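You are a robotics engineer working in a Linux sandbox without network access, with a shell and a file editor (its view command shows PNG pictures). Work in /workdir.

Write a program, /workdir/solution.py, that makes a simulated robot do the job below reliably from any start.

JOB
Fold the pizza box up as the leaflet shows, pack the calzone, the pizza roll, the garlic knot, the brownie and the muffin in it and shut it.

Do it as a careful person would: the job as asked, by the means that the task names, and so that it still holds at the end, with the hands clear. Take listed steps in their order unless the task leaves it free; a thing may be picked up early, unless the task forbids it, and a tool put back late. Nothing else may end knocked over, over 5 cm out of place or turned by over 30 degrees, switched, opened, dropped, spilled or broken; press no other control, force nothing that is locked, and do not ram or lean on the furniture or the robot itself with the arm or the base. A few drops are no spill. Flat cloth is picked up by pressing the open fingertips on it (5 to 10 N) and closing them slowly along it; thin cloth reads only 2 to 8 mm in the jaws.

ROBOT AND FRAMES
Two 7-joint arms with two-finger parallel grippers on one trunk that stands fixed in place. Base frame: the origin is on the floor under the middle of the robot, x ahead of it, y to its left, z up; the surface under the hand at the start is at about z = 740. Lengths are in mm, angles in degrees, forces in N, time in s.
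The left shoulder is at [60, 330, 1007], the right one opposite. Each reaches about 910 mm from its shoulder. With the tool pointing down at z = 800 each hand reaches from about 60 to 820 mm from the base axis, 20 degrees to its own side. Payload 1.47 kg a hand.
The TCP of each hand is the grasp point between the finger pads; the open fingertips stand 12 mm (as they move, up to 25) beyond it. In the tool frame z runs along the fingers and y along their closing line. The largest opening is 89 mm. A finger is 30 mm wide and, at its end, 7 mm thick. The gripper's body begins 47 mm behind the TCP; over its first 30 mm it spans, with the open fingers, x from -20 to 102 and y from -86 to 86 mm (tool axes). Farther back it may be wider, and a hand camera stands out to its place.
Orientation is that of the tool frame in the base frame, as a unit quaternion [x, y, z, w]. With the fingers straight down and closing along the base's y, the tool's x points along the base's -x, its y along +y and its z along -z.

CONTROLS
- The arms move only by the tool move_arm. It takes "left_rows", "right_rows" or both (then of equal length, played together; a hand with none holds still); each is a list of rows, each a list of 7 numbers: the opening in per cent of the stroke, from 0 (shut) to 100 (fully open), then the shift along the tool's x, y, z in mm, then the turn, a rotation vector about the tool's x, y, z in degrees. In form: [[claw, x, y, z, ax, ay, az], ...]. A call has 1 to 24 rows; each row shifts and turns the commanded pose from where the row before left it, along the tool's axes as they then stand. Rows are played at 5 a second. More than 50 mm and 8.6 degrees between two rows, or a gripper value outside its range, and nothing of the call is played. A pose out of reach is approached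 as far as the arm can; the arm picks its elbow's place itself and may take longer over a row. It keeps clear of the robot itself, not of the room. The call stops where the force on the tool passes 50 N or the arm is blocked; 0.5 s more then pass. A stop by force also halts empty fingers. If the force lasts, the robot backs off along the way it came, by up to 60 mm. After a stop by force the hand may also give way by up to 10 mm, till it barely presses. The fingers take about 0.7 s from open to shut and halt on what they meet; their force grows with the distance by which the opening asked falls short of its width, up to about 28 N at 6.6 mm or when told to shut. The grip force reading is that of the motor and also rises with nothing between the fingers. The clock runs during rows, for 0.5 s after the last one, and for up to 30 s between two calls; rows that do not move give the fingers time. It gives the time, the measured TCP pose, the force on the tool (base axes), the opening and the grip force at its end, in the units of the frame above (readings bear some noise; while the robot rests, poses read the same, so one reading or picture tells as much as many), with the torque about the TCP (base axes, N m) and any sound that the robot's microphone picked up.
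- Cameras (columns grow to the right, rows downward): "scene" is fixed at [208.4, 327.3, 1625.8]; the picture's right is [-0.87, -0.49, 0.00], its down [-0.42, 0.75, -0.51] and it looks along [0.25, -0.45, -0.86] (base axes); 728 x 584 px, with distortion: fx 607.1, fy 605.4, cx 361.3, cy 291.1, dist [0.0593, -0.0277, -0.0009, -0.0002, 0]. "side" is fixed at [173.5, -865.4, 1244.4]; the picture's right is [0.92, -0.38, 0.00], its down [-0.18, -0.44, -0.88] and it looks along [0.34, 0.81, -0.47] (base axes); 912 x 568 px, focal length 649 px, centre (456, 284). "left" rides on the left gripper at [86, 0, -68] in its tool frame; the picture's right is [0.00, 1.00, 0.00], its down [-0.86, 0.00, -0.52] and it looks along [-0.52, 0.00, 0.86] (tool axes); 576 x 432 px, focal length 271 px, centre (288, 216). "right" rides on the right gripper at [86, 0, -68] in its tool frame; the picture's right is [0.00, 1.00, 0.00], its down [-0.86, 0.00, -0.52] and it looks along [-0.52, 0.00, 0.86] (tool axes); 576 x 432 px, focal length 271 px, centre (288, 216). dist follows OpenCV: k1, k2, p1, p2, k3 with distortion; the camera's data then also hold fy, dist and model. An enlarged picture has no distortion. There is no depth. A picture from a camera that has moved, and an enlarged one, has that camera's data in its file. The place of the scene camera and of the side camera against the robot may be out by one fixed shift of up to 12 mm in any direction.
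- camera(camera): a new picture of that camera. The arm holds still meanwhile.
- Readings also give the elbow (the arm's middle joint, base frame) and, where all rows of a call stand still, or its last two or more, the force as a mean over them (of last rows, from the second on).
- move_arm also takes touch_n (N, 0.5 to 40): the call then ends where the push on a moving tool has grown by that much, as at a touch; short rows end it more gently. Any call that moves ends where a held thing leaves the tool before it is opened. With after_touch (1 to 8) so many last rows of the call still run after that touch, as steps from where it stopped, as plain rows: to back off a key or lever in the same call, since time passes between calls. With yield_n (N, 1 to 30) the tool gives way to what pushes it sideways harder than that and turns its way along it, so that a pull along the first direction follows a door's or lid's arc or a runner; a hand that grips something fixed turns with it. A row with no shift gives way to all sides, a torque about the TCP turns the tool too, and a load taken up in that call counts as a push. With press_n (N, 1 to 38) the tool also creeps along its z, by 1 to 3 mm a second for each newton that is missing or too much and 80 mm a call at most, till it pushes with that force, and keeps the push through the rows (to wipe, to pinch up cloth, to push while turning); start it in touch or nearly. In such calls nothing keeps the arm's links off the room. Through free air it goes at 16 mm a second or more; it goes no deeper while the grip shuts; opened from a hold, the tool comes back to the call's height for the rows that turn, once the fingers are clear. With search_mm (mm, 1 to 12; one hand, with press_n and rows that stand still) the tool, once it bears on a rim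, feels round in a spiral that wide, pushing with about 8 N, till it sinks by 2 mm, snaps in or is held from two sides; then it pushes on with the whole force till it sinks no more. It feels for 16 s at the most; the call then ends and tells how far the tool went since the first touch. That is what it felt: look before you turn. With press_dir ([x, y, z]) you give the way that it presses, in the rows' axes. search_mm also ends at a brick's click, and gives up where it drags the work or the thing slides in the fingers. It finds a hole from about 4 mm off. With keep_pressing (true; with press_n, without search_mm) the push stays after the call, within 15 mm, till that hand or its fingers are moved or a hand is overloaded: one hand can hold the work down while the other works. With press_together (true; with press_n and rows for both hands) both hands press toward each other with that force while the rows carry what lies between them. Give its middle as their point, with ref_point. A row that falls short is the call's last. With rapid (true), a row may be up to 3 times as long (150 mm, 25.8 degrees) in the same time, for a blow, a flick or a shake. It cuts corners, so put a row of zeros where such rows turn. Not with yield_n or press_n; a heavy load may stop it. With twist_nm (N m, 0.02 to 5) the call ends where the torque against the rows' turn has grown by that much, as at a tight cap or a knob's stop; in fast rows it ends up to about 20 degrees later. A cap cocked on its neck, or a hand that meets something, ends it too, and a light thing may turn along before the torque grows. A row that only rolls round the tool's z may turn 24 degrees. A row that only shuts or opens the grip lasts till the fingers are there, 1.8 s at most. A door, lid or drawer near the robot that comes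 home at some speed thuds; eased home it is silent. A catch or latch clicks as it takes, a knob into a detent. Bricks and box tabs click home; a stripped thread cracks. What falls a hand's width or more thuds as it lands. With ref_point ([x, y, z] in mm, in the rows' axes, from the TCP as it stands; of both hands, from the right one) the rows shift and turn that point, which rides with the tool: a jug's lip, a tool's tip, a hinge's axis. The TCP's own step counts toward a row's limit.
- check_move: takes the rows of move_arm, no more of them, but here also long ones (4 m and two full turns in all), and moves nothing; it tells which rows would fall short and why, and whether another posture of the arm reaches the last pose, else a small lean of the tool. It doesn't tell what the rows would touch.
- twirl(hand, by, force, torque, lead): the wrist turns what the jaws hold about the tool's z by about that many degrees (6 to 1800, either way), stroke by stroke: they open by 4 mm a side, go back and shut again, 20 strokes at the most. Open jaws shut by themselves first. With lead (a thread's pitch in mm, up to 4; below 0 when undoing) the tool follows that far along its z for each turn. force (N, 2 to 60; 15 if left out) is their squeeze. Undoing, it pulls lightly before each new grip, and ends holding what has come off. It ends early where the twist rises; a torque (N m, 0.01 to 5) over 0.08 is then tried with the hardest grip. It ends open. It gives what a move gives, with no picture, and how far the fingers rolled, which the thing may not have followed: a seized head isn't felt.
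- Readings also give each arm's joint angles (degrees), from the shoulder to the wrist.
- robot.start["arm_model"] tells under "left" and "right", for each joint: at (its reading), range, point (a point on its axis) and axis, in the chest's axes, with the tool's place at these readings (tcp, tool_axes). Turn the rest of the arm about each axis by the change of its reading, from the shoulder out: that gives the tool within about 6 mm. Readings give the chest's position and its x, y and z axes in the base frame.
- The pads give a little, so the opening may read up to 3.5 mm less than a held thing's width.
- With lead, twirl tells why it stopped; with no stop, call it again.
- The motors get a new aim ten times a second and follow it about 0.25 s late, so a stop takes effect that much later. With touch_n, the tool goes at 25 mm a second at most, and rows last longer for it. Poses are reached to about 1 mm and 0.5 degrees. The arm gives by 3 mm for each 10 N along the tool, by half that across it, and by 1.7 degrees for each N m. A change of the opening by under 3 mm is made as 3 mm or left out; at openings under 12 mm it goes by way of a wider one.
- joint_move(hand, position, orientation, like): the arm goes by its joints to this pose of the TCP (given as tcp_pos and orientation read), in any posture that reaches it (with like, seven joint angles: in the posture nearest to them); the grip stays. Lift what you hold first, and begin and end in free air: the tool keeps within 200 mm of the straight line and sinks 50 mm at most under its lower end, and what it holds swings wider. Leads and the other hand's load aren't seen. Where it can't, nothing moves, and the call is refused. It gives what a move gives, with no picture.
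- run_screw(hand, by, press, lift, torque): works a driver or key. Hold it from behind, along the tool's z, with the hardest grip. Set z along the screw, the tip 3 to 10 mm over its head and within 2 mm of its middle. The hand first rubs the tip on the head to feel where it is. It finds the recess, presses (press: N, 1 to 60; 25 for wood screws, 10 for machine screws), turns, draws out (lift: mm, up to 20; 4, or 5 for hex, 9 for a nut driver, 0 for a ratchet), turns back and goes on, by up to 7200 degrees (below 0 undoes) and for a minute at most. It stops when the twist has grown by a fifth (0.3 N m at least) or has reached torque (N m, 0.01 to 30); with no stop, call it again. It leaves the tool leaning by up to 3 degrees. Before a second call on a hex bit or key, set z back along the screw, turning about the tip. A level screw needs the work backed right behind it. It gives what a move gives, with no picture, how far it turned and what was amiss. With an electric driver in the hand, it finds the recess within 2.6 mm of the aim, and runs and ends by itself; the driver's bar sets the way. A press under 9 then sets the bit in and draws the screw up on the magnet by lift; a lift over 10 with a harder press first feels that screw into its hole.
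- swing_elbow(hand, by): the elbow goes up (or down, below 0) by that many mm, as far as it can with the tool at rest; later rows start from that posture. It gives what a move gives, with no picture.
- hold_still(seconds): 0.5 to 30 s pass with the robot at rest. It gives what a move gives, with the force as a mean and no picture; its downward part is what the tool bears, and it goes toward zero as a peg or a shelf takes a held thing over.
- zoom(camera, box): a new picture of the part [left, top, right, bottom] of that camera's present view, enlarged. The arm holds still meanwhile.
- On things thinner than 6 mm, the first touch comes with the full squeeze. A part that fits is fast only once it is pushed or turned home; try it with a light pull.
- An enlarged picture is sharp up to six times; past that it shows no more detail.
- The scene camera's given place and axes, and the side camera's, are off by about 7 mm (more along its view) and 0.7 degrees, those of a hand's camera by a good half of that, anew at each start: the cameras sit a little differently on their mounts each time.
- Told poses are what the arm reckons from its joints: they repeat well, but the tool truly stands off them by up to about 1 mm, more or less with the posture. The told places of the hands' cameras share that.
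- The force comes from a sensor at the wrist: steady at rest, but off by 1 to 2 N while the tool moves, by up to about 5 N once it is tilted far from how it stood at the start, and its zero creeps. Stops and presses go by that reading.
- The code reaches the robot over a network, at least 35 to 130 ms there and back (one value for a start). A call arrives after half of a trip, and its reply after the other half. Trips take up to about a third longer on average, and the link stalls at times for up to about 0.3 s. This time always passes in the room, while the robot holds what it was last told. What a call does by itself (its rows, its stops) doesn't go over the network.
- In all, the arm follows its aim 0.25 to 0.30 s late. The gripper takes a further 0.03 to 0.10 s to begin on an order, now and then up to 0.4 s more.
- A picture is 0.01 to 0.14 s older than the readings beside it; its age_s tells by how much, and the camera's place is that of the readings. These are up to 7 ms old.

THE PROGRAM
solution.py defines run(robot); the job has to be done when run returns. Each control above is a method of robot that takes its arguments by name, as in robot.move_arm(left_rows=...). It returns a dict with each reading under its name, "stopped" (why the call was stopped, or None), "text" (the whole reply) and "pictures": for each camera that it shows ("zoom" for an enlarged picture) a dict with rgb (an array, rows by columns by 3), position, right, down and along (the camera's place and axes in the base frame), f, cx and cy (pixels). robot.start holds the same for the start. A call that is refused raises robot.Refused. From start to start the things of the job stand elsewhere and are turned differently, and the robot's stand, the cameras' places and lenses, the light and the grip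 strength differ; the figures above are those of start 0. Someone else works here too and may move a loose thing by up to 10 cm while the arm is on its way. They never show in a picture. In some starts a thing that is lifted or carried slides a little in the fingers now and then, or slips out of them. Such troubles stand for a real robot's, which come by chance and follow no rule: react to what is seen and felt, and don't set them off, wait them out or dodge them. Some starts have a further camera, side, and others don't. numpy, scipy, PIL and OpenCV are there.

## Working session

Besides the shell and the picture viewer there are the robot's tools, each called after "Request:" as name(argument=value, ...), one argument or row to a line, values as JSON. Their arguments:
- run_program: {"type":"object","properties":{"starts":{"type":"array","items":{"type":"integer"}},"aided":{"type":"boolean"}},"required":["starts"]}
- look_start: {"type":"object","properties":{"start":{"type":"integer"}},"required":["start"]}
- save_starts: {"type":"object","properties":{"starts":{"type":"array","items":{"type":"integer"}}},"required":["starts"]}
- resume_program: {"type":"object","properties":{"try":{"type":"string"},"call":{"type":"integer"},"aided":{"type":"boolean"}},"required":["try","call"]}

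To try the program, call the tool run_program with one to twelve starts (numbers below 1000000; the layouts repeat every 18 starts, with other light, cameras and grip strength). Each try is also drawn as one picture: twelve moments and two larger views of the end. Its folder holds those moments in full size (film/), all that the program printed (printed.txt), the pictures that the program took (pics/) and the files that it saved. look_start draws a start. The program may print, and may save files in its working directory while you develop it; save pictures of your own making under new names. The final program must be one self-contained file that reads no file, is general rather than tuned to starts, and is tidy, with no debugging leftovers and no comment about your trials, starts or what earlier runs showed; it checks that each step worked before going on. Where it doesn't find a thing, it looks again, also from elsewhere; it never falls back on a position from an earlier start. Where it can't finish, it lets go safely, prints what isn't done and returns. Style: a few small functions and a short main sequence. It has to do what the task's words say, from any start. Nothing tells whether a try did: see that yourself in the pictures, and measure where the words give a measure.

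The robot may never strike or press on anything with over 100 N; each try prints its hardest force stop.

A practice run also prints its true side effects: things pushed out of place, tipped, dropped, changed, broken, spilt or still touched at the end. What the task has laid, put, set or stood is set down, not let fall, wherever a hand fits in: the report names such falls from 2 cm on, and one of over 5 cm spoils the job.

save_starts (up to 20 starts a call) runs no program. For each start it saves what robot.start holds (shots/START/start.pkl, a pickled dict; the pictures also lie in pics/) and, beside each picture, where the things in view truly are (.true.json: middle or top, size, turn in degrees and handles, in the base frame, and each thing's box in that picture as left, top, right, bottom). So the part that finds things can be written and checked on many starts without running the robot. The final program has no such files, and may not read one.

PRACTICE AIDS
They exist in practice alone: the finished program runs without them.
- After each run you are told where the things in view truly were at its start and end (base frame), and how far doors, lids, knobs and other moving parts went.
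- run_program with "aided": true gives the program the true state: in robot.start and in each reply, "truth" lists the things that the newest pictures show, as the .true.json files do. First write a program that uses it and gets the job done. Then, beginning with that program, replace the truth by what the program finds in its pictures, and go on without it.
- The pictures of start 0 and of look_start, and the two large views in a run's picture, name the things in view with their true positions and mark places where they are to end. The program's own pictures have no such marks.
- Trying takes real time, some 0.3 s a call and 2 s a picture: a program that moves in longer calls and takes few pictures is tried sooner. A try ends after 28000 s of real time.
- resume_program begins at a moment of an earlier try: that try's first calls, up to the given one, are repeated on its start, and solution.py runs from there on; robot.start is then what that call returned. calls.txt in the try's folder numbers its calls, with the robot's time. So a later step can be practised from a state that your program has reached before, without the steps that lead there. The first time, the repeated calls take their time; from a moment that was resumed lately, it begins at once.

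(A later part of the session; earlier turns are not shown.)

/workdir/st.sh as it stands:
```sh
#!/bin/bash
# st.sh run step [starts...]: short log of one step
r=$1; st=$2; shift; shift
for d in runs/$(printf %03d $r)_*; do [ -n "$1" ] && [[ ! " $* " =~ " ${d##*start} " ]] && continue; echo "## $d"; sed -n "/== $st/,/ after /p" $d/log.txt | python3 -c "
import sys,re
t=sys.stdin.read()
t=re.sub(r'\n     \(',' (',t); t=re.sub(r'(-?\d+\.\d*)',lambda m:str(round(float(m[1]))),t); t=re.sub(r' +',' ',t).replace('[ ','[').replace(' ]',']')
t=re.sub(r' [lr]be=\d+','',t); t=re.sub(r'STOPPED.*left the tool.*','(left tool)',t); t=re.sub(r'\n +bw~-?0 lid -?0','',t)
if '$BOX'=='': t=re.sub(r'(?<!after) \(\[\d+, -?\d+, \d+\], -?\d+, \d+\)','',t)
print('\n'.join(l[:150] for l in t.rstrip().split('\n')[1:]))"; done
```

```bash
cd /workdir; cp -r src src_079; ./st.sh 79 press_lid | grep -v "^ *bw"; ./st.sh 79 guide_wings 24 28 19| grep -v "^ *bw"; ./st.sh 79 tuck_flap 24 28 19 | grep -E "##|after|hinge"; ./st.sh 79 raise_front | grep -E "##|^up|^grip|^low|^free"
```

```text
## runs/079_start19
felt p [0 51 123] e [0 0 0] F [0 0 0] w 0 O [0 0 0]
press p [0 50 69] e [0 0 1] F [0 0 3] w 0 O [0 0 0]
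felt p [0 49 67] e [0 0 0] F [0 0 0] w 0 O [0 0 0]
 after ([434, -76, 741], 173, 0) wt=75 lid=91 iw=104 lf=103 llw=87 ls=89 fw=90 lfe=90
## runs/079_start20
felt p [0 50 99] e [0 0 0] F [0 0 0] w 0 O [0 -1 1]
press p [0 50 68] e [0 0 1] F [0 1 3] w 0 O [0 -1 1]
felt p [-1 49 67] e [0 0 0] F [0 0 0] w 0 O [0 -1 1]
 after ([437, -77, 741], 173, 0) wt=75 lid=91 llw=87 ls=89 iw=103 lf=103 fw=90 rfe=90
## runs/079_start24
FAILED press_lid the lid is not where it should be
 after ([439, -74, 741], 174, 0) lf=103 wt=75 lid=81 iw=104 fw=90 rfe=90 lfe=90 rlw=87 llw=87
## runs/079_start28
FAILED press_lid the lid is not where it should be
 after ([434, -74, 741], 173, 0) lf=103 wt=77 lid=82 iw=102 fw=90 lfe=90 rfe=90 llw=87 rlw=87
## runs/079_start44
felt p [0 51 100] e [0 0 0] F [0 0 0] w 0 O [1 0 0]
press p [1 50 68] e [1 0 1] F [0 1 3] w 0 O [1 0 0]
felt p [0 50 67] e [0 0 0] F [0 0 0] w 0 O [1 0 1]
 after ([435, -77, 741], 170, 0) wt=74 lid=91 llw=87 ls=89 iw=104 lf=103 fw=90 rfe=90
## runs/079_start57
felt p [1 50 109] e [0 0 0] F [0 0 0] w 0 O [0 0 0]
press p [0 50 70] e [0 0 2] F [-1 1 4] w 0 O [0 0 0]
felt p [0 50 68] e [0 0 0] F [0 1 0] w 0 O [0 0 0]
 after ([431, -75, 741], 175, 0) wt=76 lid=92 iw=103 lf=103 fw=90 llw=87 ls=89
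## runs/079_start19
holds p [-110 -16 155] e [0 0 -1] F [0 0 0] w 32 O [0 0 0]
beside p [145 -11 142] e [0 0 0] F [0 -1 0] w 0 O [0 -1 0]
arc (40, 72) p [99 -14 142] e [4 -2 1] F [8 -1 -1] w 0 O [-7 0 1]
arc (60, 72) p [98 9 106] e [3 -2 0] F [6 0 -1] w 0 O [-5 -1 3]
arc (75, 72) p [97 18 74] e [2 -1 -1] F [5 -1 -3] w 0 O [-4 0 4]
arc (75, 100, 10) p [124 19 75] e [1 0 0] F [0 -1 -1] w 0 O [0 0 0]
 after ([434, -76, 741], 173, 0) rlw=86 rs=88 lid=66 rfe=90 lf=104 wt=75 iw=104 fw=90
## runs/079_start24
holds p [-110 -17 156] e [1 -1 -1] F [1 1 -1] w 32 O [0 0 0]
beside p [146 -12 141] e [1 0 -1] F [0 -1 -1] w 0 O [1 0 0]
arc (40, 72) p [100 -13 142] e [5 -2 0] F [8 -1 -1] w 0 O [-6 0 1]
arc (60, 72) p [100 9 106] e [5 -2 0] F [7 0 0] w 0 O [-5 0 3]
arc (75, 72) p [100 17 75] e [5 -2 0] F [7 0 -1] w 0 O [-5 0 5]
arc (75, 100, 10) p [125 19 76] e [2 0 0] F [-1 0 0] w 0 O [1 0 0]
 after ([439, -74, 741], 174, 0) rlw=86 rs=88 lid=66 rfe=90 lf=104 wt=75 iw=104 llw=86
## runs/079_start28
holds p [-111 -16 155] e [0 0 -1] F [0 0 0] w 33 O [0 1 0]
beside p [146 -12 141] e [1 0 -1] F [1 0 -1] w 0 O [0 0 1]
arc (40, 72) p [99 -13 141] e [4 -2 -1] F [8 0 -2] w 0 O [-7 0 1]
arc (60, 72) p [99 9 105] e [4 -2 -1] F [8 0 -1] w 0 O [-6 0 3]
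arc (75, 72) p [98 16 73] e [3 -2 -2] F [6 0 0] w 0 O [-5 2 7]
arc (75, 100, 10) p [124 18 74] e [1 -1 -2] F [0 0 0] w 0 O [0 0 0]
 after ([434, -74, 741], 173, 0) rlw=86 rs=88 lid=66 lf=104 rfe=90 wt=77 iw=102 llw=86
## runs/079_start19
hinge p [1 12 176] e [1 0 0] F [0 0 1] w 8 O [0 0 0]
 after ([439, -74, 742], 177, 0) lf=172 lid=37 llw=60 rlw=60 wt=75 iw=104 fw=90 ls=88 rs=88
## runs/079_start24
hinge p [1 12 176] e [1 0 0] F [0 -1 0] w 8 O [0 0 0]
 after ([444, -74, 742], 177, 0) lf=172 lid=37 rlw=60 llw=60 wt=75 iw=104 fw=90 rs=88 ls=88
## runs/079_start28
hinge p [0 12 176] e [0 0 0] F [0 0 0] w 8 O [0 0 0]
 after ([441, -74, 742], 177, 0) lf=172 lid=37 rlw=60 llw=60 wt=77 iw=102 fw=90 rs=89 ls=89
## runs/079_start19
up p [0 147 67] e [0 3 0] F [0 6 1] w 27 O [-2 -6 22] iw=13 wt=25 fw=30 rfe=81 lfe=81 rs=79
grip p [0 156 60] e [0 4 0] F [0 6 1] w 3 O [-2 -6 22] wt=7 fw=40 rfe=81 lfe=81 rs=79
low p [0 160 41] e [0 2 2] F [-2 5 5] w 3 O [-2 -6 22] iw=20 wt=31 fw=7 rfe=81 lfe=81 rs=79
free p [-1 122 66] e [-1 1 0] F [1 1 0] w 31 O [-2 -3 21] iw=65 wt=15 fw=13 rfe=81 lfe=81 rs=79
## runs/079_start20
up p [1 147 68] e [1 3 1] F [0 5 0] w 27 O [-2 -4 22] iw=6 wt=24 fw=34 rfe=82 lfe=82 rs=79
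grip p [0 155 61] e [0 3 1] F [2 4 0] w 3 O [-2 -5 23] iw=-4 wt=7 fw=42 rfe=82 lfe=82 rs=79
low p [0 161 42] e [0 2 4] F [-1 5 5] w 3 O [-2 -4 23] iw=15 wt=34 fw=9 rfe=82 lfe=82 rs=79
free p [-1 122 66] e [-1 0 0] F [0 0 0] w 31 O [-2 -3 22] iw=64 wt=16 fw=14 rfe=82 lfe=82 rs=79
## runs/079_start24
up p [1 145 67] e [1 1 0] F [0 5 0] w 27 O [-2 -5 23] iw=5 wt=22 fw=36 lfe=81 rfe=82 rs=79
grip p [1 154 59] e [1 2 0] F [0 5 0] w 3 O [-2 -5 22] iw=-4 wt=7 fw=42 lfe=81 rfe=82 rs=79
low p [1 160 42] e [1 2 3] F [-1 6 5] w 3 O [-2 -4 22] iw=14 wt=32 fw=10 lfe=81 rfe=82 rs=79
free p [-1 122 67] e [-1 0 1] F [0 0 0] w 31 O [-2 -2 22] iw=61 wt=19 fw=14 rfe=82 lfe=81 rs=79
## runs/079_start28
up p [2 147 68] e [2 3 1] F [1 5 1] w 27 O [0 -6 15] iw=6 wt=23 fw=34 lfe=80 rfe=82 rs=79
grip p [2 156 60] e [2 4 1] F [1 6 1] w 3 O [0 -5 15] iw=-4 wt=8 fw=41 lfe=80 rs=79 rfe=82
low p [2 161 42] e [2 3 4] F [-1 5 6] w 3 O [0 -5 15] iw=16 wt=33 fw=8 lfe=80 rfe=82 rs=79
free p [1 123 67] e [1 1 1] F [0 1 0] w 31 O [0 -1 15] iw=65 wt=16 fw=13 rfe=82 lfe=80 rs=79
## runs/079_start44
up p [1 148 67] e [1 4 1] F [0 6 1] w 27 O [-2 -4 23] iw=7 wt=26 fw=31 lfe=80 rfe=84 rs=79
grip p [1 156 60] e [1 4 1] F [0 6 1] w 3 O [-1 -3 23] iw=-4 wt=9 fw=40 lfe=80 rfe=84 rs=79
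low p [2 161 42] e [2 3 4] F [-1 6 6] w 3 O [-1 -3 23] iw=15 wt=35 fw=7 lfe=80 rfe=84 rs=79
free p [0 123 67] e [0 2 1] F [0 0 0] w 31 O [-1 -2 23] iw=62 wt=17 fw=12 rfe=84 lfe=80 rs=79
## runs/079_start57
up p [0 146 69] e [0 2 1] F [-1 5 0] w 28 O [-1 -6 16] iw=5 wt=16 fw=36 rfe=82 lfe=82 rs=79
grip p [0 153 61] e [0 1 0] F [0 2 0] w 3 O [-1 -5 16] iw=-3 wt=6 fw=42 rfe=82 lfe=82 rs=79
low p [0 159 44] e [0 1 4] F [-4 4 6] w 3 O [-1 -4 16] iw=20 wt=26 fw=11 rfe=82 lfe=82 rs=79
free p [0 123 68] e [0 2 1] F [0 1 0] w 31 O [0 -1 15] iw=66 wt=12 fw=14 rfe=82 lfe=81 rs=79
```

```bash
cd /workdir && ls src && cat mk.py && cat src/f_shut.py && cat src/z_dev.py
```

```text
a_rig.py
b_see.py
b_spot.py
c_fold.py
d_lid.py
e_food.py
f_shut.py
z_dev.py
#!/usr/bin/env python3
"""mk.py step1,step2 [run-number state-name] [--nopics]: builds a dev solution.py"""
import sys,glob,json
a=[x for x in sys.argv[1:] if not x.startswith('--')]
ALL='find_blank raise_far_wall draw_home raise_near_wall fold_ears raise_front_wall lock_front_wall raise_back_wall fold_far_wing fold_near_wing fold_flap pack tuck_flap guide_wings press_lid'.split()
steps=a[0].split(','); st=None
if '..' in a[0]:
    p,q=a[0].split('..'); steps=ALL[ALL.index(p) if p else 0:ALL.index(q)+1 if q else None]
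if len(a)>1:
    st=[]; name=a[2] if len(a)>2 else steps[0]
    for one in a[1].split(','):
        for d in sorted(glob.glob('runs/%03d_*%s'%(int(one.split(':')[0]),'start'+one.split(':')[1] if ':' in one else ''))):
            f=glob.glob(d+'/**/state_%s.json'%name,recursive=True)
            if f: st.append(json.load(open(f[0]))); print('resume',d[5:],st[-1]['n'])
s=''.join(open(f).read() for f in sorted(glob.glob('src/[a-z]_*.py')) if 'main' not in f)
open('solution.py','w').write(s+'STEPS=%r\nSTATES=%r\nPICS=%r\n'%(steps,st,next((x[7:].split(',') for x in sys.argv if x.startswith('--pics=')),'--nopics' not in sys.argv)))


# ---------------------------------------------------------------- shutting

def at_wing(box, hand, lid, out, lift=0):
    """The pose with a fingertip's corner that far out beside the hand's wing; the other left finger lies on the lid."""
    side, lid = SIDE[hand], Lid(box, 88, lid)
    axes = box.axes @ rot(X, 22 * side) @ rot(Y, 22 * side) @ join([0, 0, 50 if hand == "left" else -180])
    claw = (22.5 + lift) / (axes[:, 1] @ lid.axes[:, 2]) / MM_PER_CLAW if hand == "left" else 0
    return tip_pose(lid.at(side * out, 120, 21) + 15 * axes[:, 0], axes, claw, 1)


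def guide_wings(arms, eye):
    """Squeezes both wings in and leads the lid down by them until they are inside the side walls."""
    VIEW[0] = 'scene'; VIEW[1] = (0, -20, 80); VIEW[2] = 450  # DEV
    box = eye.box

    def both(*way, step=8):
        """Moves both hands along the way and tells how hard the one that does most presses down."""
        stopped = arms.move({hand: [at_wing(box, hand, *place) for place in way] for hand in HANDS}, step)
        log(arms, 'arc %s' % (way[-1],), hand='right', box=box, pic=True)  # DEV
        return np.inf if stopped else max(arms.force(hand)[2] for hand in HANDS)

    arms.travel("left", at_wing(box, "left", 40, 180, 10))
    arms.travel("left", at_wing(box, "left", 40, 104, 10), at_wing(box, "left", 40, 104), step=12)
    log(arms, 'holds', hand='left', box=box, pic=False)  # DEV
    lid = Lid(box, 88, 40)
    arms.work("right", lid.astride((143, -12), (143, 50)), lid.astride((185, -20), (205, 45)), step=20)
    hover(arms, "right", at_wing(box, "right", 40, 122), 260)
    log(arms, 'beside', hand='right', box=box, pic=True)  # DEV
    for out in (72, 67):
        both((40, 102), (40, out), step=6)
        if both((50, out), (60, out)) < 13 and both((68, out), (75, out)) < 13:
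            break
        both((50, out), (40, out))
    else:
        raise Failed("the lid's wings do not go inside the walls")
    both((75, out, 10), (75, 100, 10))
    arms.work("right", at_wing(box, "right", 75, 125))
    arms.travel("right", arms.shifted("right", box.axes @ [0, -100, 100]))


def feel_lid(arms, box, first, last):
    """Lowers the shut left fingers onto the lid between these heights and gives the height where they touch."""
    arms.travel("left", tip_pose(box.at(0, 50, first), box.axes @ DOWN, 0))
    if not arms.touch("left", (last - first) * Z):
        raise Failed("the lid is not where it should be")
    log(arms, 'felt', hand='left', box=box, pic=True)  # DEV
    return arms.pose("left")[0][2] - 24.4 - TABLE


def press_lid(arms, eye):
    """Presses the lid home and feels whether it stays there."""
    VIEW[0] = 'scene'; VIEW[1] = (0, -20, 80); VIEW[2] = 450  # DEV
    box = eye.box
    rise(arms, "left", 240)
    if feel_lid(arms, box, 215, 65) > 125:
        raise Failed("the lid has sprung open")
    for seconds in (6, 15):
        if arms.move({"left": [tip_pose(box.at(0, 50, 43), box.axes @ DOWN, 0)]}, step=4, touch_n=14):
            raise Failed("something keeps the lid from shutting")
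        log(arms, 'press', hand='left', box=box, pic=True)  # DEV
        arms.call("hold_still", seconds=seconds)
        rise(arms, "left", 110)
        arms.call("hold_still", seconds=4)
        if feel_lid(arms, box, 75, 35) < 49:
            return rise(arms, "left", 200)
    raise Failed("the lid does not stay shut")


# DEV harness
import json
np.set_printoptions(precision=1, suppress=True, linewidth=200)
CAMS = {}
import builtins
def print(*a):
    with open('log.txt', 'a') as f: builtins.print(*a, file=f)
    if str(a[0]).startswith(('FAILED', 'Not done', 'Done')) or str(a[1:2]) == "('end',)": builtins.print(*a)
def truth(r, name):
    for t in r.get('truth', []):
        if t['name'] == name: return t
def snap(arms, cam, P, mm=300, tag=''):
    if cam in HANDS: r = arms.robot.zoom(camera=cam, box=[0, 0, 576, 432]); return tell(r, tag)
    if cam not in CAMS: CAMS[cam] = arms.robot.start['pictures'].get(cam) or arms.robot.camera(camera=cam)['pictures'][cam]
    p = CAMS[cam]; H, W = p['rgb'].shape[:2]; d = np.asarray(P, float) - p['position']; z = d @ np.array(p['along'])
    c = np.array([p['cx'] + p['f'] * (d @ np.array(p['right'])) / z, p['cy'] + p['f'] * (d @ np.array(p['down'])) / z])
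    w = min(mm * p['f'] / np.linalg.norm(d) / 2, W / 2); h = w * H / W
    c = np.clip(c, [w, h], [W - w, H - h])
    r = arms.robot.zoom(camera=cam, box=[int(c[0] - w), int(c[1] - h), int(c[0] + w), int(c[1] + h)])
    return tell(r, tag)
def tell(r, tag):
    b = truth(r, 'pizza box')
    sh = lambda n: ''.join(x[0] for x in n[10:].split()) if ' ' in n[10:] else n[10:]
    print('   ', tag, b and (b['centre'], b['yaw'], b['tilt']), ' '.join('%s=%.0f' % (sh(t['name']), t['now']) for t in r.get('truth', []) if 'now' in t and abs(t['now']) > 1.5))
    B = Box(b['centre'], b['yaw'] % 360 - 180) if b else FOR_FAR_WING
    l = next((t for t in r.get('truth', []) if t['name'][10:] == 'lid'), None)
    if l and b:
        c = B.local(l['centre']); a = np.radians(l['now'])
        print('        bw~%.0f lid %.0f' % (np.degrees(np.arctan2(c[2] - 1.5, -(c[1] + 94)) - np.arctan2(89 * np.sin(a), 43 + 89 * np.cos(a))), l['now']))
    LIDLOG and print('       ', ' '.join('%s%s' % (sh(t['name']), np.round(B.local(t['centre'])).astype(int)) for t in r.get('truth', []) if t['name'][10:] in ('lid', 'lid flap', 'back wall', 'left lid wing', 'right lid wing')))
    return r
LIDLOG = False
STEP = ['']
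ELBOW = ()
VIEW = ['side', (0, 0, 20), 400]
def log(arms, tag, edge=None, pic=False, hand=None, box=None):
    h = hand or edge.hand; box = box or edge.box; o = OTHER[h]
    print(tag, 'p', box.local(arms.pose(h)[0]), 'e', box.axes.T @ (arms.pose(h)[0] - arms.aim[h][0]), 'F', box.axes.T @ arms.force(h), 'w', arms.width(h), 'O', box.axes.T @ arms.force(o), *(ELBOW and ('Rel', arms.now['right_elbow'])))
    if pic and (PICS is True or PICS and STEP[0] in PICS): snap(arms, VIEW[0], box.at(*VIEW[1]), VIEW[2])
def note(eye, tag, pose, share, mount=''):
    b = truth(eye.arms.now, 'pizza box')
    print('   ', tag, pose, 'share %.2f' % share, mount, b and ('err', pose - np.r_[b['centre'][:2], b['yaw'] % 360 - 180]))
def note_foods(eye, seen, foods, view, middle, span, level):
    out = []
    for f in foods:
        t = truth(eye.arms.now, f.name); s = seen.get(f.name)
        if s: out.append('%s %.2f %s%s' % (f.name[-4:], s.score, np.round(s.place - t['centre'][:2]) if t else ('at', s.place), ' %d' % ((s.yaw - t['yaw'] + 45) % 90 - 45) if t and f.shape is not ROUND else ''))
        elif t: out.append(f.name[-4:] + ' --')
    print('    foods', eye.arms.robot.n, ' | '.join(out))
    keep('foods', eye, view, foods=[f.name for f in foods], middle=middle, span=span, level=level)
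def keep(tag, eye, view, **more):
    import pickle
    pickle.dump(dict(picture=view.picture, mount=eye.mount, grey=eye.grey, box=np.r_[eye.box.centre[:2], eye.box.yaw], truth=eye.arms.now.get('truth', []), **more), open('%s_%03d.pkl' % (tag, eye.arms.robot.n), 'wb'))
class Count:
    def __init__(s, robot, n): s.r = robot; s.n = n; s.start = robot.start; s.Refused = robot.Refused
    def __getattr__(s, k):
        f = getattr(s.r, k)
        def g(**kw):
            s.n += 1; r = f(**kw)
            if r.get('stopped') and 'touch_n' not in kw: print('STOPPED', r['stopped'])
            t = r.get('text', '')
            for l in t.split('\n'):
                if 'out of reach' in l: print('REACH', l[:11], l[l.find('can:') + 4:][:130])
            for w in ('click', 'thud', 'crack', 'tear'):
                if w in t: print('SOUND', [l for l in t.split('\n') if w in l]); break
            return r
        return g
def mark(arms, eye, name):
    st = {'n': arms.robot.n, 't': arms.now['clock'], 'aim': {h: [np.round(a[0], 3).tolist(), np.round(a[1], 6).tolist(), a[2]] for h, a in arms.aim.items()},
          'mount': list(map(float, eye.mount)), 'grey': list(map(float, eye.grey)), 'box': eye.box and [*map(float, eye.box.centre[:2]), float(eye.box.yaw)]}
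    open('state_%s.json' % name, 'w').write(json.dumps(st))
    print('==', name, 'call', arms.robot.n, 't', arms.now['clock'])
def run(robot):
    STATE = STATES and min(STATES, key=lambda s: abs(s.get('t', 0) - robot.start['clock']) * ('t' in s) + sum(np.linalg.norm(np.subtract(s['aim'][h][0], robot.start[h + '_tcp_pos'])) for h in HANDS))
    if STATE: print('state', STATE['n'], STATE['box'])
    arms = Arms(Count(robot, STATE['n'] if STATE else 0)); eye = Eye(arms)
    if STATE:
        arms.aim = {h: (np.array(a[0]), Rotation.from_matrix(a[1]).as_matrix(), a[2]) for h, a in STATE['aim'].items()}
        eye.mount, eye.grey, eye.box = np.array(STATE['mount']), np.array(STATE['grey']), STATE['box'] and Box(STATE['box'], STATE['box'][2])
    for name in STEPS:
        mark(arms, eye, name); STEP[0] = name
        try: globals()[name](arms, eye)
        except Failed as e: print('FAILED', name, e); return
        except Exception:
            import traceback; print('FAILED', name, traceback.format_exc()[-700:]); return
        finally: tell(arms.robot.camera(camera='side' if 'side' in robot.start['pictures'] else 'scene'), 'after')
    mark(arms, eye, 'end')
```

```bash
cd /workdir && cat src/a_rig.py src/b_see.py
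```

```text
"""Folds a pizza box from its flat blank, packs five pieces of food and shuts the lid."""
import re
from collections import namedtuple
from functools import cached_property

import cv2
import numpy as np
from scipy import ndimage, optimize
from scipy.spatial.transform import Rotation

X, Y, Z = np.eye(3)
DOWN = np.diag([-1.0, 1.0, -1.0])
HANDS = ("left", "right")
SHOULDER = {"left": np.array([60.0, 330.0]), "right": np.array([60.0, -330.0])}
MID_YAW = {"left": 130, "right": -120}
MM_PER_CLAW = 0.887
TABLE = 740.0
OUT_OF_REACH = "out of reach"


class Failed(Exception):
    """A step could not be done."""


# ---------------------------------------------------------------- arms

def rot(axis, degrees):
    return Rotation.from_rotvec(np.asarray(axis, float) * degrees, degrees=True).as_matrix()


def cos_sin(degrees):
    return np.cos(np.radians(degrees)), np.sin(np.radians(degrees))


def join(angles):
    """Tool axes from [swing about x, swing about y, yaw], all zero when pointing down."""
    return rot([angles[0], angles[1], 0], 1) @ rot(Z, angles[2]) @ DOWN


def split(axes, near_yaw):
    """The inverse of join, with the yaw nearest to near_yaw."""
    normal = np.cross(-Z, axes[:, 2])
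    size = np.linalg.norm(normal)
    swing = normal / max(size, 1e-12) * np.degrees(np.arctan2(size, -axes[2, 2]))
    flat = rot(swing, -1) @ axes @ DOWN
    yaw = np.degrees(np.arctan2(flat[1, 0], flat[0, 0]))
    return np.r_[swing[:2], (yaw - near_yaw + 180) % 360 - 180 + near_yaw]


def tip_pose(point, axes, claw, finger=0):
    """Pose that puts the fingertips' middle (finger 0) or one pad's end (finger +-1, along tool y) at point."""
    beyond = np.interp(claw, [0, 12, 25, 50, 75, 100], [24.4, 25.1, 25.0, 23.5, 19.5, 12.2])
    return np.asarray(point) - axes @ [0, finger * claw * MM_PER_CLAW / 2, beyond], axes, claw


class Arms:
    """Moves the hands through poses (position, axes, claw) given in the base frame."""

    def __init__(self, robot):
        self.robot = robot
        self.now, self.clicks = dict(robot.start), 0
        self.aim = {h: (*self.pose(h), min(100.0, self.width(h) / MM_PER_CLAW)) for h in HANDS}

    def call(self, name, **arguments):
        reply = getattr(self.robot, name)(**arguments)
        self.now.update(reply)
        self.clicks += bool(re.search("heard:.*click", reply["text"]))
        return reply

    def pose(self, hand):
        axes = Rotation.from_quat(self.now[hand + "_orientation"]).as_matrix()
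        return np.array(self.now[hand + "_tcp_pos"], float), axes

    def force(self, hand):
        return np.array(self.now[hand + "_ft_force"], float)

    def width(self, hand):
        return self.now[hand + "_gripper_width"]

    def sync(self, hand):
        self.aim[hand] = (*self.pose(hand), self.aim[hand][2])

    def row_ends(self, ways, step, turn):
        """Cuts the ways into rows, the same number for each hand."""
        ends = {h: [self.aim[h]] for h in ways}
        for goals in zip(*ways.values()):
            legs, count = {}, 1
            for hand, (position, axes, claw) in zip(ways, goals):
                here = ends[hand][-1]
                first, last = split(here[1], MID_YAW[hand]), split(axes, MID_YAW[hand])
                if abs(last[2] - first[2]) > 335:
                    last = split(axes, first[2])
                legs[hand] = np.r_[here[0], first, here[2]], np.r_[position, last, claw]
                change = np.abs(legs[hand][1] - legs[hand][0])
                rows = max(np.linalg.norm(change[:3]) / step, (np.hypot(*change[3:5]) + change[5]) / turn)
                count = max(count, int(np.ceil(rows - 1e-6)))
            for hand, (first, last) in legs.items():
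                ends[hand] += [(s[:3], join(s[3:6]), s[6]) for s in np.linspace(first, last, count + 1)[1:]]
        return ends

    def move(self, ways, step=30, turn=8, **options):
        """Plays one way (a list of poses) per hand; returns why it was stopped, or None."""
        ends = self.row_ends(ways, step, turn)
        for begin in range(0, min(map(len, ends.values())) - 1, 24):
            parts = {h: poses[begin:begin + 25] for h, poses in ends.items()}
            rows = {h + "_rows": [row(a, b) for a, b in zip(p, p[1:])] for h, p in parts.items()}
            reply = self.call("move_arm", **rows, **options)
            self.aim.update({h: poses[-1] for h, poses in parts.items()})
            stopped = reply["stopped"] or OUT_OF_REACH * (OUT_OF_REACH in reply["text"])
            if stopped:
                at = begin + int((re.findall(r"row (\d+)", stopped) or [1])[0])
                self.aim = {h: (*self.pose(h), (ends[h][at] if h in ends else self.aim[h])[2]) for h in HANDS}
                if "left the tool" not in stopped:
                    return stopped
                return self.move({h: poses[max(1, at - 1):] for h, poses in ends.items()}, step, turn, **options)
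        return None

    def work(self, hand, *poses, step=12):
        """A move in touch with the work."""
        stopped = self.move({hand: poses}, step)
        if stopped:
            raise Failed(f"the {hand} hand was stopped: {stopped}")

    def travel(self, hand, *poses, step=40):
        """A move through free air that is checked for having arrived."""
        for way in (poses, poses[-2:], poses[-1:]):
            stopped = self.move({hand: way}, step)
            if stopped not in (None, OUT_OF_REACH):
                raise Failed(f"the {hand} hand was stopped: {stopped}")
            (position, axes), goal = self.pose(hand), poses[-1]
            turn_left = np.degrees(Rotation.from_matrix(axes.T @ goal[1]).magnitude())
            if np.linalg.norm(position - goal[0]) < 3.5 and turn_left < 1.5:
                return
            print('SHORT', hand, position - goal[0], turn_left, self.now[hand + '_joint angles'])  # DEV
            self.sync(hand)
        raise Failed(f"the {hand} hand does not reach {np.round(goal[0])}")

    def pinch(self, hand, pose, what, least=1.5, most=7):
        """Shuts the hand at that pose and checks by the opening that it holds card."""
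        self.work(hand, pose)
        if not least < self.width(hand) < most:
            raise Failed(f"the {hand} hand did not get hold of {what} ({self.width(hand)} mm)")

    def shifted(self, hand, by=(0, 0, 0), claw=None):
        position, axes, now = self.aim[hand]
        return position + by, axes, now if claw is None else claw

    def touch(self, hand, by, newtons=2):
        """Moves by at most that much and tells whether something was touched."""
        return bool(self.move({hand: [self.shifted(hand, by)]}, step=4, touch_n=newtons))

    def swing_elbow(self, hand, height):
        """Lowers the elbow to that height, out of the other arm's way."""
        over = self.now[hand + "_elbow"][2] - height
        print('   elbow', self.now[hand + "_elbow"])  # DEV
        if over > 20:
            self.call("swing_elbow", hand=hand, by=-over)
            print('   elbow', self.now[hand + "_elbow"], self.now[hand + '_joint angles'])  # DEV

    def jump(self, hand, position, axes):
        """Goes there by the joints, the left elbow up and the right one out, so that the arms clear each other."""
        reach = np.asarray(position)[:2] - SHOULDER[hand]
        azimuth, yaw = np.degrees(np.arctan2(reach[1], reach[0])), split(axes, MID_YAW[hand])[2]
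        if hand == "left":
            like = [-azimuth, 0, 0, 110, 0, 70, yaw - azimuth - 180]
        else:
            like = [azimuth - 66, 59, 74, 118, -67, 63, azimuth - yaw - 137]
        try:
            self.call("joint_move", hand=hand, position=[float(x) for x in position],
                      orientation=Rotation.from_matrix(axes).as_quat().tolist(),
                      like=np.clip(like, -170, 170).tolist())
            self.sync(hand)
        except self.robot.Refused:
            print('   jump refused', hand, position)  # DEV
            self.travel(hand, (np.array(position, float), axes, self.aim[hand][2]))


def row(start, end):
    turn = Rotation.from_matrix(start[1].T @ end[1]).as_rotvec(degrees=True)
    return [float(x) for x in (end[2], *start[1].T @ (end[0] - start[0]), *turn)]


# ---------------------------------------------------------------- seeing the box

class Box:
    """The box's frame: u points away from the robot, v to the front wall, z up from the table."""

    def __init__(self, centre, yaw, tilt=0):
        """With a tilt, the box is tipped up on its front edge."""
        self.yaw, self.axes = yaw, rot(Z, yaw) @ rot(X, -tilt)
        self.centre = np.array([*centre[:2], TABLE]) + (rot(Z, yaw) - self.axes) @ (95.5 * Y)

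    def at(self, u, v, z):
        return self.centre + self.axes @ [u, v, z]

    def local(self, point):
        return self.axes.T @ (np.asarray(point) - self.centre)

    def clearance(self, place):
        """How far the place (x, y) lies outside the walls."""
        return np.max(np.abs(self.local([*place, TABLE])[:2]) - [91, 96])


def outline(z, *segments):
    """Pairs of a point (u, v, z) and its outward normal along these edges of the far half and their mirror images."""
    half = []
    for u0, v0, u1, v1 in segments:
        length = np.hypot(u1 - u0, v1 - v0)
        normal = (v0 - v1) / length, (u1 - u0) / length, 0
        half += [(point, normal) for point in np.linspace((u0, v0, z), (u1, v1, z), int(length / 7) + 1)]
    return np.r_[half, np.multiply(half, [-1, 1, 1])]


BLANK = outline(2, (4, 183, 27, 183), (36, 186, 59, 186), (68, 183, 78, 183), (81.8, 179, 84.1, 150),
                (95, 145.5, 115, 145.5), (119, 143, 126.7, 128.5), (128, 122, 128, 96), (130, 87, 130, -87),
                (128, -96, 128, -117), (126.7, -123.3, 119, -140), (117.5, -188, 117.5, -290),
                (77, -318, 67.5, -345), (62, -348, 4, -348))
NEAR_HALF = BLANK[BLANK[:, 0, 0] < 89]
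RIM = outline(45, (4, 96, 82, 96), (90.5, 86, 90.5, -80))


class View:
    """A picture from a hand's camera; mount is the camera's error of place (mm) and turn (degrees)."""

    def __init__(self, picture, mount):
        told = np.column_stack([picture[name] for name in ("right", "down", "along")])
        self.position, self.axes = picture["position"] + told @ mount[:3], told @ rot(mount[3:], 1)
        self.picture = picture

    @cached_property
    def logs(self):
        return np.log(cv2.GaussianBlur(self.picture["rgb"].astype(np.float32), (0, 0), 1.0) + 4)

    def pixels(self, points):
        seen = (points - self.position) @ self.axes
        middle = np.array([self.picture["cx"], self.picture["cy"]]) - 0.5
        return seen[..., :2] / np.maximum(seen[..., 2:], 1) * self.picture["f"] + middle

    def sample(self, field, points):
        """The values of a picture-sized field at these points in the room; NaN outside the picture."""
        columns, rows = np.moveaxis(self.pixels(points), -1, 0)
        return ndimage.map_coordinates(field, [rows, columns], order=1, cval=np.nan)

    def tints(self, points):
        """log(red / green) and log(green / blue) at these points, which do not change with the light's strength."""
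        return np.stack([self.sample(self.logs[..., i] - self.logs[..., i + 1], points) for i in (0, 1)], -1)

    def light(self, points):
        """The log of the brightness at these points over their median's."""
        logs = self.sample(self.logs[..., 0], points)
        return np.nan_to_num(logs - np.nanmedian(logs))

    def brownness(self):
        """High on card, low on the table, NaN on the black fingers."""
        red, _, blue = cv2.GaussianBlur(self.picture["rgb"].astype(np.float32), (0, 0), 0.8).transpose(2, 0, 1)
        return np.where(red > 0.3 * np.median(red), (red - blue) / (red + blue + 10), np.nan)


def placed(pose, points):
    """Points of the box's frame in the room, for the box's pose (x, y, yaw)."""
    return points @ rot(Z, pose[2]).T + [pose[0], pose[1], TABLE]


def rough_pose(view, shape, guess, span):
    """The pose within span (mm, degrees) of the guess with most brown inside the outline and least outside."""
    field, (points, normals) = view.brownness(), shape[::2].swapaxes(0, 1)
    steps = np.arange(-span[0], span[0] + 1, 7)
    shifts = np.stack(np.meshgrid(steps, steps, [0]), -1).reshape(-1, 1, 3)
    best = []
    for yaw in guess[2] + np.arange(-span[1], span[1] + 1, 3):
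        inside, outside = (view.sample(field, placed((*guess[:2], yaw), points + by * normals) + shifts)
                           for by in (-8, 8))
        scores = np.nansum(np.clip(inside - outside, -0.15, 0.15), axis=1)
        best.append((scores.max(), *(guess[:2] + shifts[scores.argmax(), 0, :2]), yaw))
    return np.array(max(best)[1:])


def edge_points(view, shape, pose, reach):
    """The outline's points with an edge of card within reach, that edge's pixels, and the normals there per mm."""
    points, normals = shape.swapaxes(0, 1)
    offsets = np.arange(-reach - 2, reach + 2.01, 0.25)
    profiles = view.sample(view.brownness(), placed(pose, points[:, None] + offsets[:, None] * normals[:, None]))
    falls = np.nan_to_num(profiles[:, :-16] - profiles[:, 16:])
    weights = np.maximum(falls - 0.6 * falls.max(axis=1, keepdims=True), 0) + 1e-9
    offset = weights @ offsets[8:-8] / weights.sum(axis=1)
    good = (falls.max(axis=1) > 0.09) & np.isfinite(profiles).all(axis=1)
    found, aside, beyond = (view.pixels(placed(pose, points + offset[:, None] * normals + by))[good]
                            for by in (0, np.cross(Z, normals), normals))
    across = (aside - found)[:, ::-1] * [1, -1]
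    return points[good], found, across / np.sum(across * (beyond - found), axis=1, keepdims=True)


def fit_pose(pictures, shape, pose, mount, calibrate):
    """Fits the outline to the pictures' edges. Gives the pose, the mount and the least share of it that was seen."""
    def misses(values):
        return [np.sum((View(picture, mount + values[3:]).pixels(placed(values[:3], points)) - found) * across, axis=1)
                for picture, (points, found, across) in zip(pictures, edges)]

    def costs(values):
        return np.r_[reach / 5 * np.arctan(np.concatenate(misses(values)) * 5 / reach), values[3:] * stiffness]

    stiffness = np.array([0.6, 0.6, 0.25, 10, 10, 20]) if calibrate else 100
    values = np.r_[pose, np.zeros(6)]
    for reach in (16, 8, 4):
        edges = [edge_points(View(picture, mount + values[3:]), shape, values[:3], reach) for picture in pictures]
        values = optimize.least_squares(costs, values).x
    share = min(np.sum(np.abs(miss) < 1.5) for miss in misses(values)) / len(shape)
    return values[:3], mount + values[3:], share
```

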